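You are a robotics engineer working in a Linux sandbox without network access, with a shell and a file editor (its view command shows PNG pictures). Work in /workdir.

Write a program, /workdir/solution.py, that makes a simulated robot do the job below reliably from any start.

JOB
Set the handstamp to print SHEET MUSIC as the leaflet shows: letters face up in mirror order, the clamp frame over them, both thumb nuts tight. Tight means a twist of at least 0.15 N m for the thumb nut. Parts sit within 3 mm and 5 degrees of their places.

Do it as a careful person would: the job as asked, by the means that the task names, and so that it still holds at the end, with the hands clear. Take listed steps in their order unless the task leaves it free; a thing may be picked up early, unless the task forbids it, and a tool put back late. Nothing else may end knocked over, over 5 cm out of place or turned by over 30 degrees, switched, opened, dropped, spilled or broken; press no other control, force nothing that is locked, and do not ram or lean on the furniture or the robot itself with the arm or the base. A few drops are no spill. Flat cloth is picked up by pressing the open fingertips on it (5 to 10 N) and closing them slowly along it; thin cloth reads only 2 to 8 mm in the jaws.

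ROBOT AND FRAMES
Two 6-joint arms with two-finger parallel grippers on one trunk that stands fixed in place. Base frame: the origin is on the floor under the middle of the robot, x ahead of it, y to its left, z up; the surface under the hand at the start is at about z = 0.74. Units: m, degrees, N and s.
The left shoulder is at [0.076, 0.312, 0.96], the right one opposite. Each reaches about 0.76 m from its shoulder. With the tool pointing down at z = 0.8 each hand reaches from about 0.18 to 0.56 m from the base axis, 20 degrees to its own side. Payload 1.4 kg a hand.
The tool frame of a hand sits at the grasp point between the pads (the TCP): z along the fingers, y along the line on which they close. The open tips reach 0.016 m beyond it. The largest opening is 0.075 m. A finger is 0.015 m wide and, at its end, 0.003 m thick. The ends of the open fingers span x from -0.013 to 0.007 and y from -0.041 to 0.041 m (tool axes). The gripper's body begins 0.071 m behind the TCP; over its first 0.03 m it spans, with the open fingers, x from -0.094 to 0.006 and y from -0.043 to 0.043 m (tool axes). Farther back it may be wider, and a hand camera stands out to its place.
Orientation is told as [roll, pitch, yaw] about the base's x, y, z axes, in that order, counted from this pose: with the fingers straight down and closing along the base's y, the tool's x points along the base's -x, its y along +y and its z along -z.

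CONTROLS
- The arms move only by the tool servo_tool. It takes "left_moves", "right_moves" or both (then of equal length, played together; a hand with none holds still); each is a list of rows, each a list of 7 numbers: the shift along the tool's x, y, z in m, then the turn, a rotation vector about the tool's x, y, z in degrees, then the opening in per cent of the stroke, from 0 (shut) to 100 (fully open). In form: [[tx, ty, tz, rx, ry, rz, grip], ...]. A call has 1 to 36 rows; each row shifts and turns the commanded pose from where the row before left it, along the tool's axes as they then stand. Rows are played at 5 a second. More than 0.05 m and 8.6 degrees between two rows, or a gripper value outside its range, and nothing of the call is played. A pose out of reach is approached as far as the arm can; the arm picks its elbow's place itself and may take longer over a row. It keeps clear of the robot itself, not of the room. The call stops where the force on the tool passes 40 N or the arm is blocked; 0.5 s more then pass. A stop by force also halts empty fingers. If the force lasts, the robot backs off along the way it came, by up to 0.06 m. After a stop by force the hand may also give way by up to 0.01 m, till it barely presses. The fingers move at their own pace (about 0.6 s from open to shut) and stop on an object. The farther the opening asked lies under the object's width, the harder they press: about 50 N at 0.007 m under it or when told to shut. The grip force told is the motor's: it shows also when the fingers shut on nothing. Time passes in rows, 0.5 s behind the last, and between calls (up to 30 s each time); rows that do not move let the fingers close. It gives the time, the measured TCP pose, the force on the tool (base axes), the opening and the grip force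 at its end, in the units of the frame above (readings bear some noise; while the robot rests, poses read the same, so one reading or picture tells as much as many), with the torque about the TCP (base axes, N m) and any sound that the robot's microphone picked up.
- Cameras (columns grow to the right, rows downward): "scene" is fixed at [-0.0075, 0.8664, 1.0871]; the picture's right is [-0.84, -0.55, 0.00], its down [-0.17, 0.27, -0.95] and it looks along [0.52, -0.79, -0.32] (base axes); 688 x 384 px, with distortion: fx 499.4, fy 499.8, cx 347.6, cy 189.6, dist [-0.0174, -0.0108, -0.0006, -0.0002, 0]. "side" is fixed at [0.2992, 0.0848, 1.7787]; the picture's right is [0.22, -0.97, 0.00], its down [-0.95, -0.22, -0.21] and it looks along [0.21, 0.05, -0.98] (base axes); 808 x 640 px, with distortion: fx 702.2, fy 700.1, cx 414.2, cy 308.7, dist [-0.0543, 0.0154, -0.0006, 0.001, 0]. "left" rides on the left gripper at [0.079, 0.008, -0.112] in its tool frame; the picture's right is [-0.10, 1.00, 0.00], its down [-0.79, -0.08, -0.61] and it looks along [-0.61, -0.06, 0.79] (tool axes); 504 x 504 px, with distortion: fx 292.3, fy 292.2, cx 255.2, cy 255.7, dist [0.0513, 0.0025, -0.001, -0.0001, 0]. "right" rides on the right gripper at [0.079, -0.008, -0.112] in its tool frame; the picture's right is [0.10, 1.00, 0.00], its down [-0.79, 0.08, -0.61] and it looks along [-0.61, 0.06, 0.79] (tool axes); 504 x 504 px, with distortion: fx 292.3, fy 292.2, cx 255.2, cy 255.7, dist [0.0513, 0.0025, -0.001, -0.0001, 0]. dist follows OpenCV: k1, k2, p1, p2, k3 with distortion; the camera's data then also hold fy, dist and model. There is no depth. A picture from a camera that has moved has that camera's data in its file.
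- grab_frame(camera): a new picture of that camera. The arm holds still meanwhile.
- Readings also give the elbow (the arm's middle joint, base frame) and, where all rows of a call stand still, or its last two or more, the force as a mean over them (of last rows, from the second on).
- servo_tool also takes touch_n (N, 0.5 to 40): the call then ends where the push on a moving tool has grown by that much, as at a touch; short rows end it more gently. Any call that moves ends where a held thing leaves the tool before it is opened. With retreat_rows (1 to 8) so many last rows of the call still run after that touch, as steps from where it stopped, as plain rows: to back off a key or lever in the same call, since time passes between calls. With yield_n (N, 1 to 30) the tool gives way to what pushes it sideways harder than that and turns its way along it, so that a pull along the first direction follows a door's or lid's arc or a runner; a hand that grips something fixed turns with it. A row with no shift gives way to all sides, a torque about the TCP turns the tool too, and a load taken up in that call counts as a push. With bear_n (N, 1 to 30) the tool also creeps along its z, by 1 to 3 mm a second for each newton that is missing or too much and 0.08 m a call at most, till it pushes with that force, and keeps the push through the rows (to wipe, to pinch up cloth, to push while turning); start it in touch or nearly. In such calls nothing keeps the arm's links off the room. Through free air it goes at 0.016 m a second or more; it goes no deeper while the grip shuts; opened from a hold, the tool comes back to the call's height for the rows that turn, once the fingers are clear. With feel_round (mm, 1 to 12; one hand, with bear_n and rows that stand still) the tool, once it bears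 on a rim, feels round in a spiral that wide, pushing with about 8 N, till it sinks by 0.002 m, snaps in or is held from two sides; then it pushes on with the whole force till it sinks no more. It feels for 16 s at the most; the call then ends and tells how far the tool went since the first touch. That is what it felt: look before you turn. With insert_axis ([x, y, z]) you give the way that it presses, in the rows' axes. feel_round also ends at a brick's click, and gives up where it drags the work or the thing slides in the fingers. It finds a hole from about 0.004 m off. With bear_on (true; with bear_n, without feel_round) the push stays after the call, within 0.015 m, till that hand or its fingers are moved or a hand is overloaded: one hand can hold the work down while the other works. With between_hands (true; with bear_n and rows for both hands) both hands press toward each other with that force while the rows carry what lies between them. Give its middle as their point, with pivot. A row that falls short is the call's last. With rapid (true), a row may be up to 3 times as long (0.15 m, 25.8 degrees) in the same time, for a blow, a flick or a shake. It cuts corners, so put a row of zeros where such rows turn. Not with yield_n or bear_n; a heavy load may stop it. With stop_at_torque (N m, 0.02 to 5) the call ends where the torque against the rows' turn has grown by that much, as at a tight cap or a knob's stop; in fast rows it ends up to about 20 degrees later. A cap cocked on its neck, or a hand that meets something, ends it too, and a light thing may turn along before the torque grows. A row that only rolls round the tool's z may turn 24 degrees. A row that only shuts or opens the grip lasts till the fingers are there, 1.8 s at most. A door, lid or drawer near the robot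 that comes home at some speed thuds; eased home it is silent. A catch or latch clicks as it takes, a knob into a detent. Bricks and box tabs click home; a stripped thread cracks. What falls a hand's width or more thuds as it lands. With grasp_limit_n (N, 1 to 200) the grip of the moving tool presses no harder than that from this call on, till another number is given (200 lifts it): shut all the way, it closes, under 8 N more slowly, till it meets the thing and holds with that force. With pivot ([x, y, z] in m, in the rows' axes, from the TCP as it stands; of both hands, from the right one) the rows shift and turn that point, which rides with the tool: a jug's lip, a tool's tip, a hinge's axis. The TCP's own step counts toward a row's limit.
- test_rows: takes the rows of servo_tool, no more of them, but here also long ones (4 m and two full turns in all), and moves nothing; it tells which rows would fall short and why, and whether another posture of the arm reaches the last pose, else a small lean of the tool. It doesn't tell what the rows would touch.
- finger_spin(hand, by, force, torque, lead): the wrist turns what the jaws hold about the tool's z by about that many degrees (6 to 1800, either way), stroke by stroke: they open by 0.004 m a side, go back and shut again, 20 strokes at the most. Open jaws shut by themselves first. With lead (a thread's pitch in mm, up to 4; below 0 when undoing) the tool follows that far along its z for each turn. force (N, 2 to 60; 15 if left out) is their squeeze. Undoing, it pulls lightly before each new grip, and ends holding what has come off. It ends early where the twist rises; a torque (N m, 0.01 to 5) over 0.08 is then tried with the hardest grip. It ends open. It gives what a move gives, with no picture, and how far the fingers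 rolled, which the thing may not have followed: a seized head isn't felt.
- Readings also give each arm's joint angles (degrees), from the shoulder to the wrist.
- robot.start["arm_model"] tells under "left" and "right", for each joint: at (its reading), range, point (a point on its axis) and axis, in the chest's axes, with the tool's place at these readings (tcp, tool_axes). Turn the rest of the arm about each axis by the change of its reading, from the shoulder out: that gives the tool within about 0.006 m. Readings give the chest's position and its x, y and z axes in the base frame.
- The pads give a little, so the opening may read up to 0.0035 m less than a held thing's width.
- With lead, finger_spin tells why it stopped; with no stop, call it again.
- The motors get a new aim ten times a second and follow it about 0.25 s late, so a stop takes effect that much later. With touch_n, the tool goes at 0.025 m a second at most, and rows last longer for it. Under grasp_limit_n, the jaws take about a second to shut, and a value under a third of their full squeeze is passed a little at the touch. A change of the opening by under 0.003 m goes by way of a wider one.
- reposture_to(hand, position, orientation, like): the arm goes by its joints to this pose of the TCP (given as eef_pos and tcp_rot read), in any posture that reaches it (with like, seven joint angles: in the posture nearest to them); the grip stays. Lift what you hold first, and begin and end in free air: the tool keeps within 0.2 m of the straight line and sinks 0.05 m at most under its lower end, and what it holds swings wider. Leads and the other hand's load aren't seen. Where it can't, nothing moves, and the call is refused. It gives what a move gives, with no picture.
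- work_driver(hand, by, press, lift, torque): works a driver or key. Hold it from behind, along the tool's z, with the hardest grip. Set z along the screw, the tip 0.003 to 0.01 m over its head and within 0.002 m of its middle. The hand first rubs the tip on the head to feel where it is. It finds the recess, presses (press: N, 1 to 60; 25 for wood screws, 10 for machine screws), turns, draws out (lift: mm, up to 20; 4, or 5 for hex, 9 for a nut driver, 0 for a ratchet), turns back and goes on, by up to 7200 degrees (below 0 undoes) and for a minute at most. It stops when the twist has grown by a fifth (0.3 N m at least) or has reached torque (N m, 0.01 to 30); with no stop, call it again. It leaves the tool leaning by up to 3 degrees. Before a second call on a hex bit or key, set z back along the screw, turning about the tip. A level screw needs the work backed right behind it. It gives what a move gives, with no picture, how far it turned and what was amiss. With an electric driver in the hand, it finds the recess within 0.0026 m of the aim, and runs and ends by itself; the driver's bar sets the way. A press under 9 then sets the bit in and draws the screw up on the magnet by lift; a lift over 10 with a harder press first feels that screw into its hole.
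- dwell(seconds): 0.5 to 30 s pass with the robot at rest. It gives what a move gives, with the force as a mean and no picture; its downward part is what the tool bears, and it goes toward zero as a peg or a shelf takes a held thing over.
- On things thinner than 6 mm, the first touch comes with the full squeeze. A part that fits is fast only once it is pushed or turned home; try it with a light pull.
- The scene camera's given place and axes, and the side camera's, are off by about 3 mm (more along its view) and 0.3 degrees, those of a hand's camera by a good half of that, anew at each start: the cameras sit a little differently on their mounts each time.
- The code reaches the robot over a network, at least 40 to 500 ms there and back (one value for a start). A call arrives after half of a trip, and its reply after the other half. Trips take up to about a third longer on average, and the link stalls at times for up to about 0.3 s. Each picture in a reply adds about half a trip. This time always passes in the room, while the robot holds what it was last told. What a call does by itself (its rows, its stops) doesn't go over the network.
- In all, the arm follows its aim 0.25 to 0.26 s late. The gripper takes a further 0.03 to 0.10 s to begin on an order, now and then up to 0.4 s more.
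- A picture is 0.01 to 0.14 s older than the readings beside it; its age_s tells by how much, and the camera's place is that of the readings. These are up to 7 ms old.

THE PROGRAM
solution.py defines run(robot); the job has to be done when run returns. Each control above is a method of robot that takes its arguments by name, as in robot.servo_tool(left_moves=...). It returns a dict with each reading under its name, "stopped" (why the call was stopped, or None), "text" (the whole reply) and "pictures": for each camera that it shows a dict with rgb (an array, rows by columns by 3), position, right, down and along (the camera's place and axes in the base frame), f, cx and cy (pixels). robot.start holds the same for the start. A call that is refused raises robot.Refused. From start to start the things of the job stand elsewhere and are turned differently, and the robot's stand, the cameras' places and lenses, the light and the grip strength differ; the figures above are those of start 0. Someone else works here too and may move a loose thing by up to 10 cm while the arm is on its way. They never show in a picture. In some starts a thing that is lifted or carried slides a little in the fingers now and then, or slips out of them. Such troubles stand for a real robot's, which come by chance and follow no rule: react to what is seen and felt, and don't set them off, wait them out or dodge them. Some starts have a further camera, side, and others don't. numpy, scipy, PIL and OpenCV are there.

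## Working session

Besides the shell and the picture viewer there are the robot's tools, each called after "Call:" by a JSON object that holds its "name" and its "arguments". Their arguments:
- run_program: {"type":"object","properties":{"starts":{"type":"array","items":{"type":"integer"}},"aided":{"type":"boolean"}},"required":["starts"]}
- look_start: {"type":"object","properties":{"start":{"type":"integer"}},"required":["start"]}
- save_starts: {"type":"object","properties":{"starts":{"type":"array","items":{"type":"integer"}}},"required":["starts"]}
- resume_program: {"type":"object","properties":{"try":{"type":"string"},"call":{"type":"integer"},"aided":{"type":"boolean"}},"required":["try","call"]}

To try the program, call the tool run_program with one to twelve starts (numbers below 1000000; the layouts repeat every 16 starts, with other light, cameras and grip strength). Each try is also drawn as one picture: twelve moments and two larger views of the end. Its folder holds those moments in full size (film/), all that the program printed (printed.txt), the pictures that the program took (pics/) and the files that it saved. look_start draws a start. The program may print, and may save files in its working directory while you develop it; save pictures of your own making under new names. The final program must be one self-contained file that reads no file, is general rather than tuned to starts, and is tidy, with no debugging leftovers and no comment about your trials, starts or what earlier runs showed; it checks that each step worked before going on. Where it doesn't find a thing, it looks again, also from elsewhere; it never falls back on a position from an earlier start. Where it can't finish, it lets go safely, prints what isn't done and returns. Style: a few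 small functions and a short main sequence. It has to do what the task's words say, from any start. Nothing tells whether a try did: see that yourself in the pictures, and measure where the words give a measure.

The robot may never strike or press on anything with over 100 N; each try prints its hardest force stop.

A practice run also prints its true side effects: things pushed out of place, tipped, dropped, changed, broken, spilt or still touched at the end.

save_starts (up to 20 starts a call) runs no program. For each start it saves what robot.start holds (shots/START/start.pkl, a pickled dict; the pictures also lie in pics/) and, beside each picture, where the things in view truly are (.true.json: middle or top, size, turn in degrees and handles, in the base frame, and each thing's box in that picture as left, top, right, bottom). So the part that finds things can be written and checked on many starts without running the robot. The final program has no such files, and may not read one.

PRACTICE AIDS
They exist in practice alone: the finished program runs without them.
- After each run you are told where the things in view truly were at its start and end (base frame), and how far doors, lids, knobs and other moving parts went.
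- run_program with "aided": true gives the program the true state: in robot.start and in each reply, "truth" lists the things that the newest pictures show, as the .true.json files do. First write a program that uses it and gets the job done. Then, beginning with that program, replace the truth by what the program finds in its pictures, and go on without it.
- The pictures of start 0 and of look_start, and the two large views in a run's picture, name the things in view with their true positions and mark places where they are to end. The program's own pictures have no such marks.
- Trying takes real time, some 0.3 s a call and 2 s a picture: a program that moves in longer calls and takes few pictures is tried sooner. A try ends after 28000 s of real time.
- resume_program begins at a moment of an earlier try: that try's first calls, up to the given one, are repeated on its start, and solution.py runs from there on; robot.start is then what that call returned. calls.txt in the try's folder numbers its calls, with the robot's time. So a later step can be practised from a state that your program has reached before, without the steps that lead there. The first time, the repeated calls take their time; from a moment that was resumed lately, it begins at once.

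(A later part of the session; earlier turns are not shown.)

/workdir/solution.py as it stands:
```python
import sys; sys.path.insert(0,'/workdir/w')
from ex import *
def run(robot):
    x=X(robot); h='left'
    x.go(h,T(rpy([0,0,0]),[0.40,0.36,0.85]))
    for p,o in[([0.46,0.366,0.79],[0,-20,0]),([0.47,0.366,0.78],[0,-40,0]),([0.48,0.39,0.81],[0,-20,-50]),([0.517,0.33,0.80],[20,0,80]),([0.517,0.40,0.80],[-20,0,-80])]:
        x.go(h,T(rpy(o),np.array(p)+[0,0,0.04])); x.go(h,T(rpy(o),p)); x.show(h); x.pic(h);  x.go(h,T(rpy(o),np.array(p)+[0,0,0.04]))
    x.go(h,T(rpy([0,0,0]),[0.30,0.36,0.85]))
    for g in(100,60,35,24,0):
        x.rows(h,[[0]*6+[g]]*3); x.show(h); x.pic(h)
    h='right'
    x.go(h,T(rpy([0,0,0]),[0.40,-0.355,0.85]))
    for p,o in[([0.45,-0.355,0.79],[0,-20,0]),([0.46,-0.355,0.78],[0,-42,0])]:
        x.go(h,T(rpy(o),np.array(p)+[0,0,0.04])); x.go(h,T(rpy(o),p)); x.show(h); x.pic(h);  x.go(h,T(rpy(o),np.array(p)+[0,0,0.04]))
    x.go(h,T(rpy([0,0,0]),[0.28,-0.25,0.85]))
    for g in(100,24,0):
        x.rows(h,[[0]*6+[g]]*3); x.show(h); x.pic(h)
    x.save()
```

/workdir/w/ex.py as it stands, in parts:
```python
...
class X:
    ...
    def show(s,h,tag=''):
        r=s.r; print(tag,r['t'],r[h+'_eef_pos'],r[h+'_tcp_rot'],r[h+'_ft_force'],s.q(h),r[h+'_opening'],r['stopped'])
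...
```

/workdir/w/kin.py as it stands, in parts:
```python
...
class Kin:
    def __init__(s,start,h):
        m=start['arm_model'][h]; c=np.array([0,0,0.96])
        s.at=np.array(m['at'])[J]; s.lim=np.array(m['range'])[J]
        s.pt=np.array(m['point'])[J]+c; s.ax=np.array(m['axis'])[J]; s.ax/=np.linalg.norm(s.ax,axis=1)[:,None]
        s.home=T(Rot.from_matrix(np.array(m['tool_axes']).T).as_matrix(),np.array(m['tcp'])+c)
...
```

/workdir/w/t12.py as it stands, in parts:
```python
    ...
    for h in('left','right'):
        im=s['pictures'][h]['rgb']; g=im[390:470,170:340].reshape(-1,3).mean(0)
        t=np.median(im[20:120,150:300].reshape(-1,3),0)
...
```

```bash
mkdir -p /workdir/w/src; cd /workdir/w/src
cat > 00_head.py <<'E'
"""Sets the handstamp: letter blocks into the mount, the clamp frame over them, the thumb nuts tight.

Lengths are in mm and angles in degrees; poses are 4 x 4 matrices. Unless said otherwise they are
told in the bench frame: its origin lies on the board under the middle of the mount, x runs across
the rows and away from the robot, y along the rows to the left and z up.
"""
from dataclasses import dataclass

import cv2
import numpy as np
from scipy.optimize import least_squares
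from scipy.spatial.transform import Rotation

ROWS = {20: "SHEET", -20: "MUSIC"}      # x of a row of pockets: its word, which runs to the left
X, Y, Z = np.eye(3)
RANDOM = np.random.default_rng(0)


class Trouble(Exception):
    """A step that did not work."""


E
cat > 10_geometry.py <<'E'
# ---------------------------------------------------------------------------------------- geometry

def pose(turn=(0, 0, 0), shift=(0, 0, 0)):
    """Poses from rotation vectors and shifts."""
    turn, shift = np.broadcast_arrays(np.asarray(turn, float), np.asarray(shift, float))
    result = np.zeros(turn.shape[:-1] + (4, 4))
    matrices = Rotation.from_rotvec(np.radians(turn.reshape(-1, 3))).as_matrix()
    result[..., :3, :3] = matrices.reshape(turn.shape + (3,))
    result[..., :3, 3] = shift
    result[..., 3, 3] = 1
    return result


def turned(axis, angles):
    return pose(np.multiply.outer(angles, axis))


def shifted(shift):
    return pose(shift=shift)


def twist(poses):
    """Rotation vectors and shifts of poses, six numbers each."""
    turn = Rotation.from_matrix(poses[..., :3, :3].reshape(-1, 3, 3)).as_rotvec(degrees=True)
    return np.concatenate([turn.reshape(poses.shape[:-2] + (3,)), poses[..., :3, 3]], -1)


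def nudged(start, change):
    """A pose turned about its own origin and shifted, both along the outer axes."""
    result = pose(change[..., :3]) @ start
    result[..., :3, 3] = start[..., :3, 3] + change[..., 3:]
    return result


def carry(poses, points):
    """Points, given in the frame of each pose, in the outer frame."""
    return points @ np.swapaxes(poses[..., :3, :3], -1, -2) + poses[..., None, :3, 3]


def combos(*pose_lists):
    """All products of one pose from each list."""
    result = np.eye(4)[None]
    for poses in pose_lists:
        result = (result[:, None] @ np.reshape(poses, (1, -1, 4, 4))).reshape(-1, 4, 4)
    return result


def length(vectors):
    return np.linalg.norm(vectors, axis=-1)


def unit(vectors):
    return vectors / (length(vectors)[..., None] + 1e-9)


def angle_between(a, b):
    return np.degrees(np.arccos(np.clip((unit(a) * unit(b)).sum(-1), -1, 1)))


def grid(*axes):
    return np.stack(np.meshgrid(*axes, indexing="ij"), -1).reshape(-1, len(axes))


inv = np.linalg.inv


E
cat > 20_shapes.py <<'E'
# ------------------------------------------------------------------------------------------ shapes

WOOD, TYPE, BRASS, BROWN, GREEN, METAL = range(6)


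class Box:
    """An upright box: its colour, its size in x and y, its bottom and top, and its middle."""

    def __init__(self, colour, size, bottom, top, at=(0, 0)):
        self.colour = colour
        self.middle = np.array([*at, (bottom + top) / 2])
        self.half = np.array([*size, top - bottom]) / 2

    def excess(self, points):
        return np.abs(points - self.middle) - self.half

    def distance(self, points):
        excess = self.excess(points)
        return length(np.maximum(excess, 0)) + np.minimum(excess.max(-1), 0)

    def ticks(self, axis, step):
        count = int(np.ceil(2 * self.half[axis] / step))
        return (np.arange(count) + 0.5) * 2 / count - 1

    def edges(self, step):
        """Rows of a point on an edge and the normals of the two faces that meet there."""
        axes = np.eye(3)
        return [(self.middle + self.half * (t * axes[k] + a + b), a, b)
                for k in range(3) for t in self.ticks(k, step)
                for a in (axes[k - 1], -axes[k - 1]) for b in (axes[k - 2], -axes[k - 2])]

    def patches(self, step):
        """Rows of a point on a face and the normal there, as long as the patch is large."""
        rows, axes = [], np.eye(3)
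        for k in range(3):
            spots = grid(self.ticks(k - 1, step), self.ticks(k - 2, step))
            area = 4 * self.half[k - 1] * self.half[k - 2] / len(spots)
            rows += [(self.middle + self.half * (n + u * axes[k - 1] + v * axes[k - 2]), n * area)
                     for u, v in spots for n in (axes[k], -axes[k])]
        return rows


class Rod(Box):
    """An upright cylinder."""

    def __init__(self, colour, diameter, bottom, top, at=(0, 0)):
        super().__init__(colour, (diameter, diameter), bottom, top, at)

    def excess(self, points):
        offset = points - self.middle
        return np.stack([length(offset[..., :2]), np.abs(offset[..., 2])], -1) - self.half[1:]

    def spokes(self, step):
        count = max(10, int(2 * np.pi * self.half[0] / step))
        return turned(Z, np.arange(count) * 360 / count)[:, :3, 0]

    def edges(self, step):
        return [(self.middle + self.half * (a + b), a, b) for a in self.spokes(step) for b in (Z, -Z)]

    def patches(self, step):
        spokes, heights, rings = self.spokes(step), self.ticks(2, step), (self.ticks(0, 2 * step) + 1) / 2
        arc = 2 * np.pi * self.half[0] / len(spokes)
        side = [(self.middle + self.half * (a + t * Z), a * arc * 2 * self.half[2] / len(heights))
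                for a in spokes for t in heights]
        return side + [(self.middle + self.half * (r * a + b), b * arc * r * self.half[0] / len(rings))
                       for a in spokes for r in rings for b in (Z, -Z)]


class Shape:
    """Solids less holes, with points along the edges and coloured patches on the surface."""

    def __init__(self, solids, holes=(), step=3):
        self.solids, self.holes = solids, holes
        points, a, b = np.moveaxis([row for s in (*solids, *holes) for row in s.edges(step / 2)], 1, 0)
        filled = sum(self.distance(points + 0.1 * (i * a + j * b)) < 0 for i in (1, -1) for j in (1, -1))
        self.edge, self.along = points[filled % 2 == 1], np.cross(a, b)[filled % 2 == 1]
        rows = [(*row, np.full(3, s.colour)) for s in solids for row in s.patches(step)]
        points, normals, colours = np.moveaxis(rows, 1, 0)
        outer = np.min([s.distance(points + 0.1 * unit(normals)) for s in solids], 0) > 0
        self.patch, self.normal, self.colour = points[outer], normals[outer], colours[outer, 0].astype(int)
        self.radius = length(self.edge).max()

    def distance(self, points):
        distance = np.min([s.distance(points) for s in self.solids], 0)
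        return np.max([distance] + [-h.distance(points) for h in self.holes], 0)

    def hides(self, points, eye):
        """Whether the shape stands between each point and the eye."""
        steps = np.array([0.6, 1.5, 3, 5, 8, 12, 17, 23, 30, 38, 48])[:, None, None]
        return (self.distance(points + steps * unit(eye - points)) < -0.02).any(0)


TABLE_Z, MOUNT_Z, POCKET_Z, STUD_Z = -7, 24, 14, 42
PITCH, STUDS = 21.5, ((0, 92), (0, -92))
POCKETS = [(letter, (x, (k - 2) * PITCH)) for x, word in ROWS.items() for k, letter in enumerate(word)]

BOARD = Shape([Box(GREEN, (240, 720), TABLE_Z, 0, (30, 0))], step=24)
MOUNT = Shape([Box(BROWN, (84, 220), 0, MOUNT_Z)] + [Rod(BRASS, 6, MOUNT_Z, STUD_Z, at) for at in STUDS],
              [Box(BROWN, (24.8, 18.8), POCKET_Z, 99, at) for _, at in POCKETS], step=6)
REST = Shape([Box(WOOD, (72, 100), 0, 14, (102, 0))], step=8)
FRAME = Shape([Box(METAL, (76, 124), -3, 3), Box(METAL, (28, 212), -3, 3)],
              [Box(METAL, (19.3, 106), -9, 9, (x, 0)) for x in ROWS]
              + [Rod(METAL, 7.5, -9, 9, at) for at in STUDS], step=5)
BLOCK = Shape([Box(WOOD, (24, 18), -18, -8), Box(WOOD, (18, 18), -8, 15), Box(TYPE, (17, 17), 15, 17)])
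NUT = Shape([Rod(BRASS, 26, -4.75, 4.75), Rod(BRASS, 13.5, -10.25, -4.75)], [Rod(BRASS, 6, -20, 20)])


E
cat > 30_arm.py <<'E'
# --------------------------------------------------------------------------------------------- arm

UPPER_ARM, FOREARM, WRIST_LINK, SHOULDER_AHEAD, ELBOW_BEND = 264, 252, 73.9, 20.2, 13.77
WRIST_TO_TCP = np.array([44, 0, 166.35])
JOINT_RANGE = np.array([(-120, 120), (-88, 118), (ELBOW_BEND, 175), (-88, 88), (2, 178), (-118, 118)])
CAMERA_PLACE = {"left": pose((-28.45, -31.36, 91.76), (78.9, 7.9, -111.9)),
                "right": pose((-30.57, -27.72, 81.08), (79.0, -7.7, -111.6))}
# How far the truth may lie from the readings: joint zeros, the camera's mount, the shoulder's place.
FAULT_SIZE = np.array([0.1, 1, 1, 3, 3, 3] + [0.25] * 3 + [1.5] * 3 + [0.7, 0.7, 3, 25, 25, 10])


class Arm:
    """One arm: its kinematics, its faults as learnt from sightings of the mount, and its moves."""

    def __init__(self, robot, name):
        self.robot, self.name, self.side = robot, name, 1 if name == "left" else -1
        self.shoulder = shifted(1000 * np.array(robot.start["chest position"]) + (60, 300 * self.side, 0))
        self.stand = self.shoulder.copy()
        self.faults, self.sightings = np.zeros(18), []
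        self.reading, self.grip, self.load, self.in_hand = robot.start, 75, None, None

    def forward(self, joints):
        """Tool poses in the shoulder's frame."""
        swing, lift, elbow, pitch, side, roll = np.moveaxis(joints, -1, 0)
        return (turned(Z, -self.side * swing) @ shifted(SHOULDER_AHEAD * X)
                @ turned(Y, lift) @ shifted(UPPER_ARM * Z)
                @ turned(Y, elbow - ELBOW_BEND) @ shifted(FOREARM * Z)
                @ turned(Y, pitch + ELBOW_BEND) @ shifted(WRIST_LINK * Z)
                @ turned(X, self.side * (90 - side)) @ turned(Z, -self.side * roll) @ shifted(WRIST_TO_TCP))

    def inverse(self, tools):
        """Joint angles for tool poses in the shoulder's frame, and the reach left over."""
        x, y, z = np.moveaxis(tools[..., :3, 3] - tools[..., :3, :3] @ WRIST_TO_TCP, -1, 0)
        swing = np.arctan2(y, x)
        ahead = np.cos(swing)[..., None] * tools[..., 0, :3] + np.sin(swing)[..., None] * tools[..., 1, :3]
        aside = np.cos(swing)[..., None] * tools[..., 1, :3] - np.sin(swing)[..., None] * tools[..., 0, :3]
        slope = np.arctan2(ahead[..., 2], tools[..., 2, 2]) % (2 * np.pi)
        out = np.hypot(x, y) - SHOULDER_AHEAD - WRIST_LINK * np.sin(slope)
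        up = z - WRIST_LINK * np.cos(slope)
        span = np.hypot(out, up)
        bend = np.arccos(np.clip((span ** 2 - UPPER_ARM ** 2 - FOREARM ** 2) / (2 * UPPER_ARM * FOREARM), -1, 1))
        lift = np.arctan2(out, up) - np.arctan2(FOREARM * np.sin(bend), UPPER_ARM + FOREARM * np.cos(bend))
        joints = np.stack([-self.side * swing, lift, bend, slope - lift - bend,
                           self.side * np.arcsin(np.clip(aside[..., 2], -1, 1)),
                           -self.side * np.arctan2(aside[..., 0], aside[..., 1])], -1)
        return np.degrees(joints) + (0, 0, ELBOW_BEND, -ELBOW_BEND, 90, 0), UPPER_ARM + FOREARM - span

    def read(self, key):
        return np.array(self.reading[f"{self.name}_{key}"])

    @property
    def joints(self):
        tool = shifted(1000 * self.read("eef_pos"))
        tool[:3, :3] = Rotation.from_euler("xyz", self.read("tcp_rot"), degrees=True).as_matrix() * (-1, 1, -1)
        return self.inverse(inv(self.shoulder) @ tool)[0]

    @property
    def opening(self):
        return 1000 * float(self.read("opening"))

    @property
    def tool(self):
        return self.tool_at(self.joints)

    def tool_at(self, joints, faults=None):
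        faults = self.faults if faults is None else faults
        return nudged(self.stand, faults[12:]) @ self.forward(joints + faults[:6])

    def camera(self, faults=None):
        """The camera's pose in the tool frame."""
        return nudged(CAMERA_PLACE[self.name], (self.faults if faults is None else faults)[6:12])

    def solve(self, tools):
        """Joint readings that truly bring the tool to these poses, and the room left to the joints' ends."""
        joints, spare = self.inverse(inv(nudged(self.stand, self.faults[12:])) @ tools)
        joints = joints - self.faults[:6]
        room = np.minimum(joints - JOINT_RANGE[:, 0], JOINT_RANGE[:, 1] - joints).min(-1)
        return joints, np.minimum(room, 2 * spare)

    def learn(self, joints, bench_in_camera, information):
        """Adds a sighting of the bench and fits the faults to all sightings."""
        play = np.diag([0.1, 0.1, 0.1, 0.7, 0.7, 0.7]) ** 2
        weight = np.linalg.cholesky(inv(inv(information + 1e-6 * np.eye(6)) + play)).T
        self.sightings.append((joints, bench_in_camera, weight))
        joints, benches, weights = map(np.array, zip(*self.sightings))

        def misfit(faults):
            errors = twist(self.tool_at(joints, faults) @ self.camera(faults) @ benches)
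            errors = (weights @ errors[..., None])[..., 0]
            softened = errors / (1 + (length(errors)[:, None] / 6) ** 2) ** 0.25
            return np.concatenate([softened.ravel(), faults / FAULT_SIZE])

        self.faults = least_squares(misfit, self.faults, x_scale=FAULT_SIZE, max_nfev=12).x

    def play(self, rows, **options):
        """Plays rows of (turn, shift) with the present grip; tells why they were stopped, if so."""
        rows = [[*map(float, row[3:] / 1000), *map(float, row[:3]), float(self.grip) / 0.75] for row in rows]
        for first in range(0, len(rows), 36):
            self.reading = self.robot.servo_tool(**{f"{self.name}_moves": rows[first:first + 36]}, **options)
            if self.reading["stopped"]:
                return self.reading["stopped"]
        return None

    def follow(self, waypoints, pace=35, **options):
        """Goes through joint readings, straight in the joints' space, by pace mm a row at most."""
        path = [self.joints]
        for goal in waypoints:
            fine = self.forward(np.linspace(path[-1], goal, 12))
            step = twist(inv(fine[:-1]) @ fine[1:])
            count = 11 * max(length(step[:, :3]).max() / 7.5, length(step[:, 3:]).max() / pace)
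            path += list(np.linspace(path[-1], goal, int(count) + 2)[1:])
        tools = self.forward(np.array(path))
        return self.play(twist(inv(tools[:-1]) @ tools[1:]), **options)

    def move(self, goal, pace=20, **options):
        """Moves the tool straight to a pose."""
        start = self.tool
        change = np.concatenate([twist(goal @ inv(start))[:3], goal[:3, 3] - start[:3, 3]])
        shares = np.linspace(0, 1, int(length(change) / pace) + 2)[1:, None]
        return self.follow(self.solve(nudged(start, shares * change))[0], 45, **options)

    def settle(self, goal, within=1.0, tries=4):
        """Corrects the tool's pose until it reads as the goal."""
        for _ in range(tries):
            error = twist(inv(goal) @ self.tool)
            if length(error[3:]) < within and length(error[:3]) < within or self.move(goal):
                break

    def open_to(self, width, **options):
        self.grip = float(np.clip(width, 0, 75))
        self.play(np.zeros((1, 6)), **options)


E
cat > 40_vision.py <<'E'
# ------------------------------------------------------------------------------------------ vision

# Outline of a finger in the tool frame: x, z, and the finger's thickness there.
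FINGER = np.array([(7, -50, 25), (7, -13, 7), (7, 16, 2.5), (-6, 16, 2.5), (-30, -10, 6),
                   (-50, -28, 8), (-75, -43, 8), (-97, -50, 25)])
# Ranges of log(red / green) and log(blue / green) for each colour.
TINTS = {WOOD: ((0.12, 0.55), (-0.85, -0.3)), TYPE: ((0.3, 9), (-0.3, 9)), BRASS: ((0.1, 0.8), (-9, -0.85)),
         BROWN: ((0.15, 0.7), (-0.6, -0.1)), GREEN: ((-0.5, -0.12), (-0.2, 0.1)), METAL: ((-0.1, 0.1), (-0.12, 0.15))}


class View:
    """A picture from a hand's camera, with the camera's pose and a map for each colour."""

    def __init__(self, arm, picture):
        self.arm, self.joints, self.lens = arm, arm.joints, {k: picture[k] for k in ("f", "fy", "cx", "cy", "dist")}
        self.pose = arm.tool @ arm.camera()
        rgb = picture["rgb"].astype(np.float32)
        grey = rgb[390:470, 170:340].mean((0, 1))           # the gripper's body
        self.rgb = cv2.GaussianBlur(rgb * grey[1] / grey, (0, 0), 0.6)
        self.tint = np.log((self.rgb[..., ::2] + 2) / (self.rgb[..., 1:2] + 2))
        self.clear = self.beside_hand(arm)
        self.colours = np.array([np.clip(np.minimum(self.tint - np.array(TINTS[k])[:, 0],
                                                    np.array(TINTS[k])[:, 1] - self.tint).min(-1) / 0.06, -1, 1)
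                                 for k in sorted(TINTS)], np.float32)
        self.colours[TYPE] = np.maximum(cv2.dilate(self.colours[TYPE], np.ones((3, 3))), -0.3)
        self.colours *= self.clear

    def beside_hand(self, arm):
        mask = np.ones(self.rgb.shape[:2], np.uint8)
        mask[338:] = 0
        for side in (1, -1):
            for piece in (FINGER[1:5], FINGER[[0, 1, 4, 5, 6, 7]]):
                points = [(x, side * (arm.opening / 2 + k * thick), z) for x, z, thick in piece for k in (0, 1)]
                pixels = self.pixels(carry(inv(arm.camera()), np.array(points)))
                cv2.fillConvexPoly(mask, cv2.convexHull(pixels.round().astype(np.int32)), 0)
        return cv2.erode(mask, np.ones((5, 5)), borderValue=0)

    def pixels(self, points):
        """Where points, given in the camera's frame, show."""
        flat = np.clip(points[..., :2] / np.maximum(points[..., 2:], 1), -2, 2)
        square = (flat ** 2).sum(-1, keepdims=True)
        k1, k2, p1, p2, _ = self.lens["dist"]
        bent = flat * (1 + square * (k1 + square * k2) + 2 * flat @ [[p2], [p1]]) + square * (p2, p1)
        return bent * (self.lens["f"], self.lens["fy"]) + (self.lens["cx"], self.lens["cy"])

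    def project(self, points, place=np.eye(4)):
        return self.pixels(carry(inv(self.pose) @ place, points))

    def point_at(self, pixel, height):
        """The point at this height that shows at a pixel."""
        matrix = np.array([[self.lens["f"], 0, self.lens["cx"]], [0, self.lens["fy"], self.lens["cy"]], Z])
        flat = cv2.undistortPoints(np.array([[pixel]], float), matrix, np.array(self.lens["dist"]))[0, 0]
        ray = self.pose[:3, :3] @ (*flat, 1)
        return self.pose[:3, 3] + ray * (height - self.pose[2, 3]) / min(ray[2], -0.05)

    def sees(self, pixels):
        index = np.clip(pixels.round().astype(int), 0, len(self.clear) - 1)
        return self.clear[index[..., 1], index[..., 0]] > 0

    def outline(self, shape, place, margin=0):
        """The mask of a shape, widened by a margin in mm."""
        mask = np.zeros_like(self.clear)
        corners = grid((-1, 1), (-1, 1), (-1, 1))
        for solid in shape.solids:
            rim = np.array([row[0] for row in solid.edges(9)]) if isinstance(solid, Rod) else solid.middle + solid.half * corners
            points = carry(inv(self.pose) @ place, rim + margin * np.sign(rim - solid.middle))
            cv2.fillConvexPoly(mask, cv2.convexHull(self.pixels(points).round().astype(np.int32)), 1)
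        return mask > 0

    def match(self, shape, places, colours):
        """For each pose, the area in mm2 that shows the shape's colours, less the area that does not."""
        in_camera = inv(self.pose) @ places
        points = carry(in_camera, shape.patch)
        facing = -(shape.normal @ np.swapaxes(in_camera[..., :3, :3], -1, -2) * points).sum(-1)
        index = np.clip(self.pixels(points).round().astype(int), 0, len(self.clear) - 1)
        areas = np.maximum(facing, 0) / np.maximum(points[..., 2], 30) ** 3
        return (areas * colours[shape.colour, index[..., 1], index[..., 0]]).sum(-1) * self.lens["f"] ** 2

    def find_edges(self, pixels, normals, reach):
        """The way along each normal to the nearest clear edge, and that edge's strength from 0 to 1."""
        steps = np.arange(-reach - 1, reach + 1.01, 0.5)
        profile = 0
        for aside in (-1, 0, 1):
            at = pixels[:, None] + steps[:, None] * normals[:, None] + aside * normals[:, None, ::-1] * (1, -1)
            profile = profile + cv2.remap(self.rgb, at.astype(np.float32), None, cv2.INTER_LINEAR) / 3
        slope = length(profile[:, 2:] - profile[:, :-2])
        before, peak, after = slope[:, :-2], slope[:, 1:-1], slope[:, 2:]
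        merit = ((peak >= before) & (peak > after)) * np.minimum(peak, 25) * np.exp(-(steps[2:-2] / reach) ** 2)
        best = np.arange(len(pixels)), merit.argmax(1)
        between = (before - after)[best] / np.minimum((before - 2 * peak + after)[best], -1e-6) / 4
        return steps[2:-2][best[1]] + np.clip(between, -0.5, 0.5), np.clip((peak[best] - 3) / 10, 0, 1) * (merit[best] > 0)


@dataclass
class Fit:
    pose: np.ndarray
    match: float            # share of the outline that shows the right colour, from -1 to 1
    support: float          # share of the edges that were found
    information: np.ndarray


def seek(view, shape, start, spread, colours=None, rounds=7):
    """The change of a pose, within about the spread (a 6 x 6 matrix), that fits the colours best."""
    colours = view.colours if colours is None else colours
    mean, scatter = np.zeros(6), np.eye(6)
    for _ in range(rounds):
        tries = np.vstack([mean, RANDOM.multivariate_normal(mean, scatter, 120)])
        scores = view.match(shape, nudged(start, tries @ spread.T), colours)
        order = np.argsort(0.003 * abs(scores.max()) * (tries ** 2).sum(1) - scores)
        mean, scatter = tries[order[:15]].mean(0), 0.8 * np.cov(tries[order[:15]].T) + 0.2 * scatter
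    return mean, scores[0]


def refine(view, shapes, start, spread, guess=np.zeros(6), around=(), reaches=(4, 3, 2, 1.5)):
    """Fits the edges of shapes that share a pose; around lists (shape, pose) of what may hide them."""
    edge, along = (np.vstack([getattr(s, key) for s in shapes]) for key in ("edge", "along"))
    place = nudged(start, spread @ guess)
    shown = view.sees(view.project(edge, place))
    for shape, at in [(s, place) for s in shapes] + list(around):
        shown[shown] = ~shape.hides(carry(inv(at) @ place, edge[shown]), (inv(at) @ view.pose)[:3, 3])
    edge, along = edge[shown], along[shown]
    if len(edge) < 12:
        return Fit(place, -1, 0, np.zeros((6, 6)))
    for reach in reaches:
        pixels = view.project(edge, place)
        normals = unit(view.project(edge + 0.1 * along, place) - pixels)[:, ::-1] * (1, -1)
        offsets, strength = view.find_edges(pixels, normals, reach)
        slopes = ((view.project(edge, nudged(place, 0.01 * np.eye(6))) - pixels) * normals).sum(-1).T / 0.01
        change = np.zeros(6)
        for _ in range(5):
            errors = offsets - slopes @ spread @ change
            weights = strength / (1 + (4 * errors / reach) ** 2)
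            information = slopes.T * weights @ slopes
            change = np.linalg.solve(spread.T @ information @ spread + np.eye(6),
                                     spread.T @ slopes.T @ (weights * offsets) - guess)
        guess = guess + change
        place = nudged(start, spread @ guess)
    match = view.match(shapes[0], place, view.colours) / (view.match(shapes[0], place, np.tile(view.clear, (6, 1, 1))) + 1)
    return Fit(place, match, np.mean(strength * np.exp(-(errors / 0.7) ** 2)), information)


def spread_of(sizes, axes=np.eye(3)):
    """How far a pose may be off: three turns and three shifts along the given axes."""
    return np.kron(np.eye(2), axes) * sizes


E
cat > ../build.py <<'E'
import glob,sys
src=''.join(open(f).read() for f in sorted(glob.glob('/workdir/w/src/*.py'))).rstrip()+'\n'
open('/workdir/w/lib.py','w').write(src)
if 'final' in sys.argv: open('/workdir/solution.py','w').write(src)
print(len(src.splitlines()),'lines')
E
cd ..; python3 build.py; cat > t13.py <<'E'
import pickle,time
from lib import *
np.set_printoptions(precision=2,suppress=True,linewidth=170)
for n in 'BOARD MOUNT REST FRAME BLOCK NUT'.split():
    s=globals()[n]; print(n,len(s.edge),len(s.patch))
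log=pickle.load(open('/workdir/runs/005_start0/log.pkl','rb'))
class R: start=log[0][1]
for h in('left','right'):
    a=Arm(R,h); print(a.joints,a.read('joint angles'), (a.shoulder@a.forward(a.joints))[:3,3],a.read('eef_pos'))
    q=RANDOM.uniform([-60,0,30,-60,30,-110],[60,60,120,80,150,110],(1000,6)); print(np.percentile(abs(a.inverse(a.forward(q))[0]-q).max(1),[50,90,99]))
E
python3 t13.py
```

```text
472 lines
BOARD 324 680
MOUNT 920 1524
REST 188 322
FRAME 512 1552
BLOCK 356 424
NUT 164 367
[-35.13   4.65  96.24  78.48  90.54 -35.04] [-35.2   4.7   0.   96.2  78.5  90.6 -35. ] [257.1 471.7 995.4] [0.26 0.47 1.  ]
[0. 0. 0.]
[41.63 12.65 83.76 83.58 90.28 41.53] [41.7 12.7  0.  83.6 83.7 90.3 41.6] [ 261.7  -82.6 1009.5] [ 0.26 -0.08  1.01]
[0. 0. 0.]
```

```bash
cd /workdir/w/src
cat > 50_bench.py <<'E'
# ------------------------------------------------------------------------------------------- bench

SAFE_Z = 60                             # the hand travels with its lowest point above this
DOWN = turned(Y, 180)                   # the tool pointing down, its camera towards the robot
RESTING = {BLOCK: [shifted(18 * Z), pose(90 * X, 9 * Z), pose(97.4 * Y, 9.7 * Z), pose(180 * X, 19 * Z)],
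           NUT: [shifted(10.25 * Z)]}   # how a loose part can lie on level ground


@dataclass(eq=False)
class Part:
    shape: Shape
    pose: np.ndarray
    letter: str = None
    examined: bool = False
    done: bool = False

    @property
    def at(self):
        return self.pose[:3, 3]


def ground(points):
    return np.where(BOARD.distance(points * (1, 1, 0)) <= 0, 0, TABLE_Z)


def hand_points(opening):
    """Points along the hand's edges, in the tool frame."""
    outline = np.vstack([np.linspace(a, b, int(length(a - b) / (4 if max(a[1], b[1]) > 0 else 9)) + 2)[:-1]
                         for a, b in zip(FINGER, np.roll(FINGER, -1, 0))])
    fingers = [(x, side * (opening / 2 + k * thick), z) for x, z, thick in outline for side in (1, -1) for k in (0, 1)]
    return np.vstack([fingers, grid(np.linspace(-95, 6, 6), np.linspace(-43, 43, 5), (-66,)),
                      grid((-95, 6), (-50, 50), (-100,)), grid((-80, -8), (-35, 35), (-190,)),
                      [(x, y, z) for x, z in ((70, -118), (88, -104), (103, -119)) for y in (-22, 0, 22)]])


def lowest(arm, tools):
    """Height of the lowest point of the hand and of what it holds."""
    points = hand_points(arm.opening)
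    if arm.load:
        points = np.vstack([points, carry(arm.in_hand, arm.load.shape.edge[::5])])
    return carry(tools, points)[..., 2].min(-1)


def inside_area(points):
    """How far points keep from what may stand around the work: the leaflet behind, things aside."""
    x, y, z = np.moveaxis(points, -1, 0)
    return np.minimum(222 + 0.4 * np.minimum(z, 250) - x, np.maximum(490 - np.abs(y), z - 135))


def travel(arm, joints):
    """Goes to joint readings on a way that keeps the hand high."""
    start = arm.joints
    floor = min(SAFE_Z, lowest(arm, arm.tool_at(np.array([start, joints]))).min()) - 4
    for rise in (0, 4, 8, 14, 22, 32):
        lift = np.array([0, -rise, 0.6 * rise, 0.4 * rise, 0, 0])
        way = [np.clip(q, *JOINT_RANGE.T) for q in (start + lift, joints + lift)] * (rise > 0) + [joints]
        tools = arm.tool_at(np.vstack([np.linspace(a, b, 15) for a, b in zip([start] + way, way)]))
        if lowest(arm, tools).min() >= floor and inside_area(carry(tools, hand_points(75))).min() > -10:
            break
    if arm.follow(way):
        raise Trouble(f"the {arm.name} arm was stopped on its way")


def park(arm):
    if length(arm.joints - PARKED) > 15:
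        travel(arm, PARKED)


PARKED = np.array([-40, 0, 95, 85, 90, -40])
VIEWPOINTS = combos(turned(Z, np.arange(0, 360, 15)), turned(Y, (-50, -40, -30, -20, -10, 0, 10, 20, 30)),
                    turned(X, (-30, -15, 0, 15, 30)), DOWN)


def viewpoints(arm, target, distance):
    """Joint readings from which the tool points at a target, and how far off upright each sight line is."""
    tools = combos(shifted(target), VIEWPOINTS, shifted(-distance * Z))
    joints, room = arm.solve(tools)
    tools, joints = tools[room > 6], joints[room > 6]
    points = carry(tools, hand_points(75)[::3])
    free = (points[..., 2].min(-1) > SAFE_Z) & (inside_area(points).min(-1) > 10)
    free &= np.abs(joints[:, 4] - 90) < 60
    return joints[free], angle_between((tools[free] @ arm.camera())[:, :3, 3] - target, Z)


class Bench:
    """What is known of the parts, and the ways of looking that keep it up to date."""

    def __init__(self, robot):
        self.arms = [Arm(robot, "left"), Arm(robot, "right")]
        self.frame = Part(FRAME, shifted((102, 0, 17)))
        self.parts = []
        for arm in self.arms:
            arm.stand = shifted((-500, 0, -747)) @ arm.stand

    def things(self, but=None):
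        """(shape, pose) of all that stands on the board or the table."""
        held = [arm.load for arm in self.arms] + [but]
        return [(MOUNT, np.eye(4)), (REST, np.eye(4))] + [(p.shape, p.pose) for p in [self.frame] + self.parts if p not in held]

    def go(self, arm, joints):
        """Brings one arm to joint readings, with the other out of its way."""
        park(self.arms[arm is self.arms[0]])
        travel(arm, joints)

    def look(self, arm):
        """Takes a picture; where the mount or the board shows, the arm learns from it."""
        view = View(arm, arm.robot.grab_frame(camera=arm.name)["pictures"][arm.name])
        if arm.sightings:
            self.register(view)
        return view

    def register(self, view):
        arm, doubt = view.arm, max(1, 5 - len(view.arm.sightings))
        spread = spread_of(doubt * np.array([0.5, 0.5, 0.5, 3, 3, 3]))
        guess = seek(view, MOUNT, np.eye(4), spread)[0] if doubt > 1 else np.zeros(6)
        around = self.things()[1:] + ([(arm.load.shape, arm.tool @ arm.in_hand)] if arm.load else [])
        fit = refine(view, [MOUNT, BOARD], np.eye(4), spread, guess, around, (6, 4, 3, 2, 1.5, 1.5))
        view.bench = fit
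        if fit.support > 0.35:
            in_camera = inv(view.pose) @ fit.pose
            arm.learn(view.joints, in_camera, fit.information / 4)
            view.pose = arm.tool @ arm.camera()
            fit.pose = view.pose @ in_camera

    def look_at(self, arm, target, distance, unlike=()):
        """Looks down on a target, from near where the arm is or else unlike some joint readings."""
        joints, slant = viewpoints(arm, np.array(target, float), distance)
        if not len(joints):
            return None
        cost = slant + 0.08 * length(joints - arm.joints)
        if len(unlike):
            cost = np.maximum(slant, 35) - 0.5 * np.minimum(length(joints[:, None] - unlike).min(1), 90)
        self.go(arm, joints[cost.argmin()])
        return self.look(arm)

    def find_mount(self, arm):
        """Puts the bench frame where the arm's camera finds the mount."""
        targets = [np.array([x, y, 0.0]) for x in (0, -150, 120) for y in (0, 200 * arm.side, -200 * arm.side)]
        for _ in range(14):
            view = self.look_at(arm, targets.pop(0), 220) if targets else None
            spot = view and brown_spot(view)
            if spot is None:
                continue
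            start, spread = shifted(spot * (1, 1, 0)), spread_of([3, 3, 20, 25, 25, 12])
            fit = refine(view, [MOUNT, BOARD], start, spread, seek(view, MOUNT, start, spread, rounds=12)[0],
                         reaches=(6, 4, 3, 2, 1.5, 1.5))
            if fit.support > 0.4 and view.sees(view.project(MOUNT.edge, fit.pose)).mean() > 0.9:
                level = pose(twist(fit.pose)[:3] * Z, fit.pose[:3, 3] * (1, 1, 0))
                for other in self.arms:
                    other.stand = other.stand if other.sightings else inv(level) @ other.stand
                return arm.learn(view.joints, inv(view.pose) @ fit.pose, fit.information / 4)
            targets.insert(0, spot + RANDOM.normal(0, 15, 3) * (1, 1, 0))
        raise Trouble("the mount was not found")

    def calibrate(self, arm):
        """Looks at the mount from many postures, so that the arm learns its faults."""
        self.find_mount(arm)
        for distance in (220, 200, 180, 150, 200, 120, 160, 100, 130):
            self.look_at(arm, (0, 30 * arm.side, MOUNT_Z), distance, [s[0] for s in arm.sightings])
        if len(arm.sightings) < 5:
            raise Trouble(f"the {arm.name} camera did not see the mount often enough")


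def brown_spot(view):
    """The middle of the largest brown patch within the green board."""
    green = cv2.morphologyEx((view.colours[GREEN] > 0.5).astype(np.uint8), cv2.MORPH_OPEN, np.ones((9, 9)))
    if green.sum() < 2000:
        return None
    board = cv2.fillConvexPoly(np.zeros_like(green), cv2.convexHull(cv2.findNonZero(green)), 1)
    brown = cv2.morphologyEx(board * (view.colours[BROWN] > 0), cv2.MORPH_OPEN, np.ones((5, 5)))
    count, _, stats, middles = cv2.connectedComponentsWithStats(brown)
    return view.point_at(middles[1 + stats[1:, 4].argmax()], MOUNT_Z) if count > 1 else None


E
cd ..; python3 build.py
cat > dev.py <<'E'
"""dev harness: logs every View, draws overlays"""
import pickle,time,sys,os,copy,json,glob
import lib
from lib import *
np.set_printoptions(precision=2,suppress=True,linewidth=170)
LOG=[]; CALLS=[0]
class Rob:
    def __init__(s,robot): s._r=robot; s.start=robot.start; s.Refused=robot.Refused
    def __getattr__(s,n):
        if n.startswith('_'): raise AttributeError(n)
        f=getattr(s._r,n)
        def g(**k):
            CALLS[0]+=1; return f(**k)
        return g
    def __getstate__(s): return {}
_init=View.__init__
def slim(r): return {k:v for k,v in r.items() if k not in('pictures','arm_model','text')}
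def logged(s,arm,picture):
    _init(s,arm,picture); s.no=len(LOG)
    LOG.append(dict(call=CALLS[0],name=arm.name,reading=slim(arm.reading),picture=picture,stand=arm.stand.copy(),faults=arm.faults.copy(),
        load=arm.load and (kind(arm.load.shape),arm.in_hand.copy())))
def kind(s): return [n for n in 'BOARD MOUNT REST FRAME BLOCK NUT'.split() if getattr(lib,n) is s][0]
def record(): View.__init__=logged
def dump(): pickle.dump(LOG,open('views.pkl','wb'))
class Fake:
    start={'chest position':[0,0,.96]}
def mkview(e,arm=None):
    if arm is None:
        arm=Arm(Fake,e['name']); arm.stand=e['stand']; arm.faults=e['faults']
    arm.reading=e['reading']
    return View(arm,e['picture'])
def overlay(view,items,sc=2,col=(0,255,255)):
    im=cv2.resize(np.clip(view.rgb[:,:,::-1]*1.2,0,255).astype(np.uint8),None,fx=sc,fy=sc,interpolation=cv2.INTER_CUBIC)
    for shape,P in items:
        e=shape.edge; e=e[~shape.hides(e,(inv(P)@view.pose)[:3,3])]; u=view.project(e,P); u=u[view.sees(u)]
        for a in (u+.5)*sc-.5: im[max(0,int(round(a[1]))),max(0,int(round(a[0])))]=col
    c,_=cv2.findContours(cv2.resize(view.clear,None,fx=sc,fy=sc),cv2.RETR_LIST,cv2.CHAIN_APPROX_SIMPLE); cv2.drawContours(im,c,-1,(255,0,255),1)
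    return im
def sheet(ims,nc,out='/workdir/w/a.png'):
    ims=list(ims)
    while len(ims)%nc: ims.append(ims[0]*0)
    cv2.imwrite(out,np.vstack([np.hstack(ims[i:i+nc]) for i in range(0,len(ims),nc)]))
def label(im,t,y=16): cv2.putText(im,str(t),(4,y),0,.5,(0,0,0),3); cv2.putText(im,str(t),(4,y),0,.5,(0,255,255),1); return im
def truth(n):
    th={}
    for f in glob.glob(f'/workdir/shots/{n%16}/pics/*.true.json'):
        for t in json.load(open(f))['things']:
            if 'centre' in t: th[(t['name'],tuple(t['centre']))]=t
    m=[t for t in th.values() if t['name']=='stamp mount'][0]; o=np.array([*m['centre'][:2],.747])
    return [dict(t,at=1000*(np.array(t['centre'])-o)) for t in th.values()]
E
cat > t14.py <<'E'
from dev import *
# offline check of bootstrap + registering on the older log
log=pickle.load(open('/workdir/runs/005_start0/log.pkl','rb'))
class R: start=log[0][1]
P=[(e[1],e[2],e[3]['pictures'][e[1]]) for e in log if e[0]=='pic']
b=Bench(R); ims=[]
for h,r,p in P:
    arm=b.arms[h=='right']; arm.reading=r; t=time.time(); view=View(arm,p)
    if not arm.sightings:
        spot=brown_spot(view)
        if spot is None: continue
        start, spread = shifted(spot * (1, 1, 0)), spread_of([3, 3, 20, 25, 25, 12])
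        fit = refine(view, [MOUNT, BOARD], start, spread, seek(view, MOUNT, start, spread, rounds=12)[0],reaches=(6, 4, 3, 2, 1.5, 1.5))
        ims.append(label(overlay(view,[(MOUNT,fit.pose),(BOARD,fit.pose)],1),f'{fit.support:.2f}'))
        print('boot',h,twist(fit.pose),fit.support,fit.match,view.sees(view.project(MOUNT.edge, fit.pose)).mean())
        if fit.support>.3:
            level = pose(twist(fit.pose)[:3] * Z, fit.pose[:3, 3] * (1, 1, 0))
            for other in b.arms: other.stand = other.stand if other.sightings else inv(level) @ other.stand
            arm.learn(view.joints, inv(view.pose) @ fit.pose, fit.information / 4)
    else:
        p0=view.pose; b.register(view); f=view.bench
        print(h,twist(p0@inv(view.pose)@f.pose),twist(f.pose),round(f.support,2),round(f.match,2),round(time.time()-t,2))
        ims.append(label(overlay(view,[(MOUNT,f.pose),(BOARD,f.pose)],1),f'{f.support:.2f}'))
for a in b.arms: print(a.faults)
sheet(ims[:6]+ims[22:28],4)
E
OMP_NUM_THREADS=1 python3 t14.py
```

```text
646 lines
boot left [ -1.96   0.93   4.17 -14.51 142.67   5.07] 0.6276352841250851 0.9595469054509493 0.9565217391304348
left [-1.4  -0.25 -0.41  0.13 -3.4   0.74] [-0.21 -0.07 -0.13  0.42 -0.75 -0.56] 0.62 0.88 0.4
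left [-0.48 -0.82 -0.12  2.59  2.72  0.67] [-0.16 -0.13 -0.08  0.56  0.45 -0.36] 0.58 0.88 0.41
left [-0.19 -0.02  0.18  1.14  1.51 -1.05] [-0.15 -0.01  0.1   0.67  0.79 -0.86] 0.62 0.88 0.45
left [ 0.16 -0.04  0.09  0.55  1.99 -0.36] [ 0.09 -0.04  0.09  0.36  0.83 -0.47] 0.6 0.9 0.22
left [ 0.07 -0.46 -0.25  0.34  0.83 -1.92] [ 0.05 -0.25 -0.18  0.39  0.51 -1.07] 0.48 0.86 0.21
left [ 0.19 -0.15 -0.27  0.07 -0.98  0.77] [ 0.18 -0.11 -0.19  0.05 -0.42  0.4 ] 0.6 0.98 0.21
left [ 0.05 -0.26 -0.17  0.16  0.38 -0.36] [ 0.03 -0.16 -0.13 -0.05  0.15 -0.22] 0.53 0.89 0.23
left [-0.14 -0.17  0.04  1.54 -0.7   0.85] [-0.08 -0.1   0.06  0.51 -0.22  0.34] 0.67 0.75 0.23
left [-0.17 -0.06  0.32  1.04 -0.17 -0.36] [-0.11 -0.09  0.27  0.73 -0.01 -0.52] 0.67 0.85 0.23
left [ 0.24  0.32 -0.14 -0.47  0.33  0.37] [ 0.17  0.24 -0.11 -0.34  0.23  0.36] 0.64 0.89 0.22
left [ 0.   -0.02 -0.05  0.55 -0.34 -0.38] [ 0.   -0.02 -0.04  0.48 -0.28 -0.37] 0.66 0.89 0.23
left [-0.37 -0.62 -0.26  2.7   1.21 -2.35] [-0.33 -0.58 -0.24  2.5   1.09 -2.25] 0.43 0.92 0.21
left [-0.04  0.03  0.06  0.7  -0.16  0.4 ] [-0.03  0.03  0.06  0.42 -0.08  0.3 ] 0.63 0.87 0.22
left [-0.05  0.02 -0.04 -0.45 -1.62  0.14] [-0.04  0.02 -0.04 -0.4  -1.34  0.11] 0.55 0.89 0.24
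left [-0.19  0.06  0.08  0.43  0.01 -0.1 ] [-0.16  0.04  0.07  0.39  0.   -0.12] 0.63 0.85 0.22
left [ 0.08  0.09 -0.17 -0.8  -0.9   0.82] [ 0.08  0.09 -0.15 -0.72 -0.81  0.72] 0.61 0.86 0.22
left [-0.11  0.14 -0.07  0.19  0.49  1.3 ] [-0.1   0.13 -0.07  0.14  0.43  1.17] 0.6 0.95 0.22
left [-0.01 -0.01  0.06  0.52  0.9  -0.09] [-0.01 -0.    0.05  0.41  0.74 -0.07] 0.63 0.96 0.23
left [ 0.2   0.06 -0.27 -0.23 -1.03 -0.19] [ 0.17  0.02 -0.25 -0.13 -0.62 -0.15] 0.63 0.92 0.24
left [ 0.1   0.   -0.18  0.05  1.15  0.37] [ 0.09  0.01 -0.17  0.07  0.99  0.35] 0.57 0.8 0.22
boot right [  2.17  -8.59  -6.69   4.9  -11.48 -23.58] 0.4059848723730206 0.8797970779550175 0.9847826086956522
right [ -4.73   6.98   0.01  13.46 -10.79   4.15] [0.24 0.71 0.01 0.09 0.11 1.45] 0.44 0.87 0.51
right [-0.17  1.8  -0.28 -2.62 -3.83  5.54] [ 0.07  0.75 -0.05 -1.72 -1.47  2.73] 0.63 0.82 0.53
right [ 1.23  1.61  1.5   6.61  9.59 -9.01] [ 1.23  1.61  1.5   6.61  9.59 -9.01] 0.32 0.66 0.38
right [-0.15  2.75  0.19 -8.54  3.7   0.64] [-0.18  0.48 -0.02 -1.31  0.77  0.51] 0.49 0.84 0.5
right [ 0.87 -0.12 -0.11  5.12 -6.29  4.63] [ 0.38  0.35 -0.12  0.09 -2.45  2.96] 0.56 0.49 0.26
right [-0.27  0.36  0.05 -2.97  1.86 -0.01] [-0.2   0.19  0.03 -1.76  1.23  0.04] 0.57 0.83 0.27
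right [ 0.12  0.4   0.05  2.55 -0.08  1.28] [ 0.04  0.31  0.02  1.56 -0.08  0.88] 0.44 0.65 0.25
right [ 0.13 -0.54 -0.41 -3.43  1.01  7.9 ] [-0.19 -0.42 -0.26 -2.41 -0.14  5.44] 0.42 0.72 0.25
right [-0.04  0.39  0.4   0.59 -2.86 -2.11] [ 0.08  0.26  0.31  0.19 -2.09 -1.17] 0.45 0.5 0.27
right [-0.46  0.52  0.2  -1.47  3.76 -2.17] [-0.34  0.38  0.13 -1.04  3.03 -1.58] 0.48 0.85 0.25
right [-0.08  0.79 -0.08  1.4   1.59  2.66] [-0.05  0.65 -0.07  0.6   0.81  1.81] 0.37 0.59 0.25
right [-0.25  0.27  0.1  -2.92  1.82 -1.18] [-0.17  0.18  0.07 -2.2   1.31 -0.87] 0.49 0.87 0.24
right [-0.3   0.37 -0.25 -1.67 -1.6  -1.27] [-0.17  0.26 -0.21 -0.93 -0.84 -0.92] 0.55 0.86 0.25
right [ 0.33 -0.14  0.51 -0.83 -1.59  0.46] [ 0.29 -0.16  0.45 -0.54 -1.17  0.45] 0.49 0.51 0.23
right [-0.45  0.08 -0.27  0.94  1.74 -3.49] [-0.33  0.04 -0.26  0.99  1.47 -2.71] 0.46 0.8 0.22
right [-0.27 -0.01 -0.06 -0.11  3.54  0.83] [-0.24 -0.   -0.06 -0.12  3.04  0.71] 0.48 0.84 0.23
right [-0.6   0.25 -0.22 -0.46  1.48 -1.44] [-0.52  0.22 -0.21 -0.46  1.08 -1.12] 0.53 0.85 0.21
right [-0.09  0.14 -0.08 -0.12  3.59 -2.52] [-0.06  0.09 -0.1   0.11  2.98 -2.14] 0.52 0.86 0.21
right [-0.23 -0.07 -0.13  1.5  -0.41  0.07] [-0.2  -0.04 -0.13  1.21 -0.29  0.01] 0.56 0.82 0.21
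right [ 0.66  0.33 -0.13 -1.65 -6.71  2.49] [ 0.57  0.39 -0.13 -1.58 -5.63  2.81] 0.5 0.53 0.21
right [-0.04 -0.   -0.16  2.86  2.62  0.74] [-0.05  0.01 -0.15  2.6   2.37  0.68] 0.47 0.81 0.4
[ -0.     0.45   0.23   0.2    1.71  -3.62  -0.11  -0.02   0.03  -1.55  -0.22  -4.15   0.09  -0.47   3.59  -9.8  -41.41  -2.05]
[ -0.     0.1   -0.48  -3.73  -1.95  -3.5   -0.03   0.04  -0.01  -3.12  -0.07   0.06  -0.85   0.    -3.35 -36.47   5.23   3.03]
```

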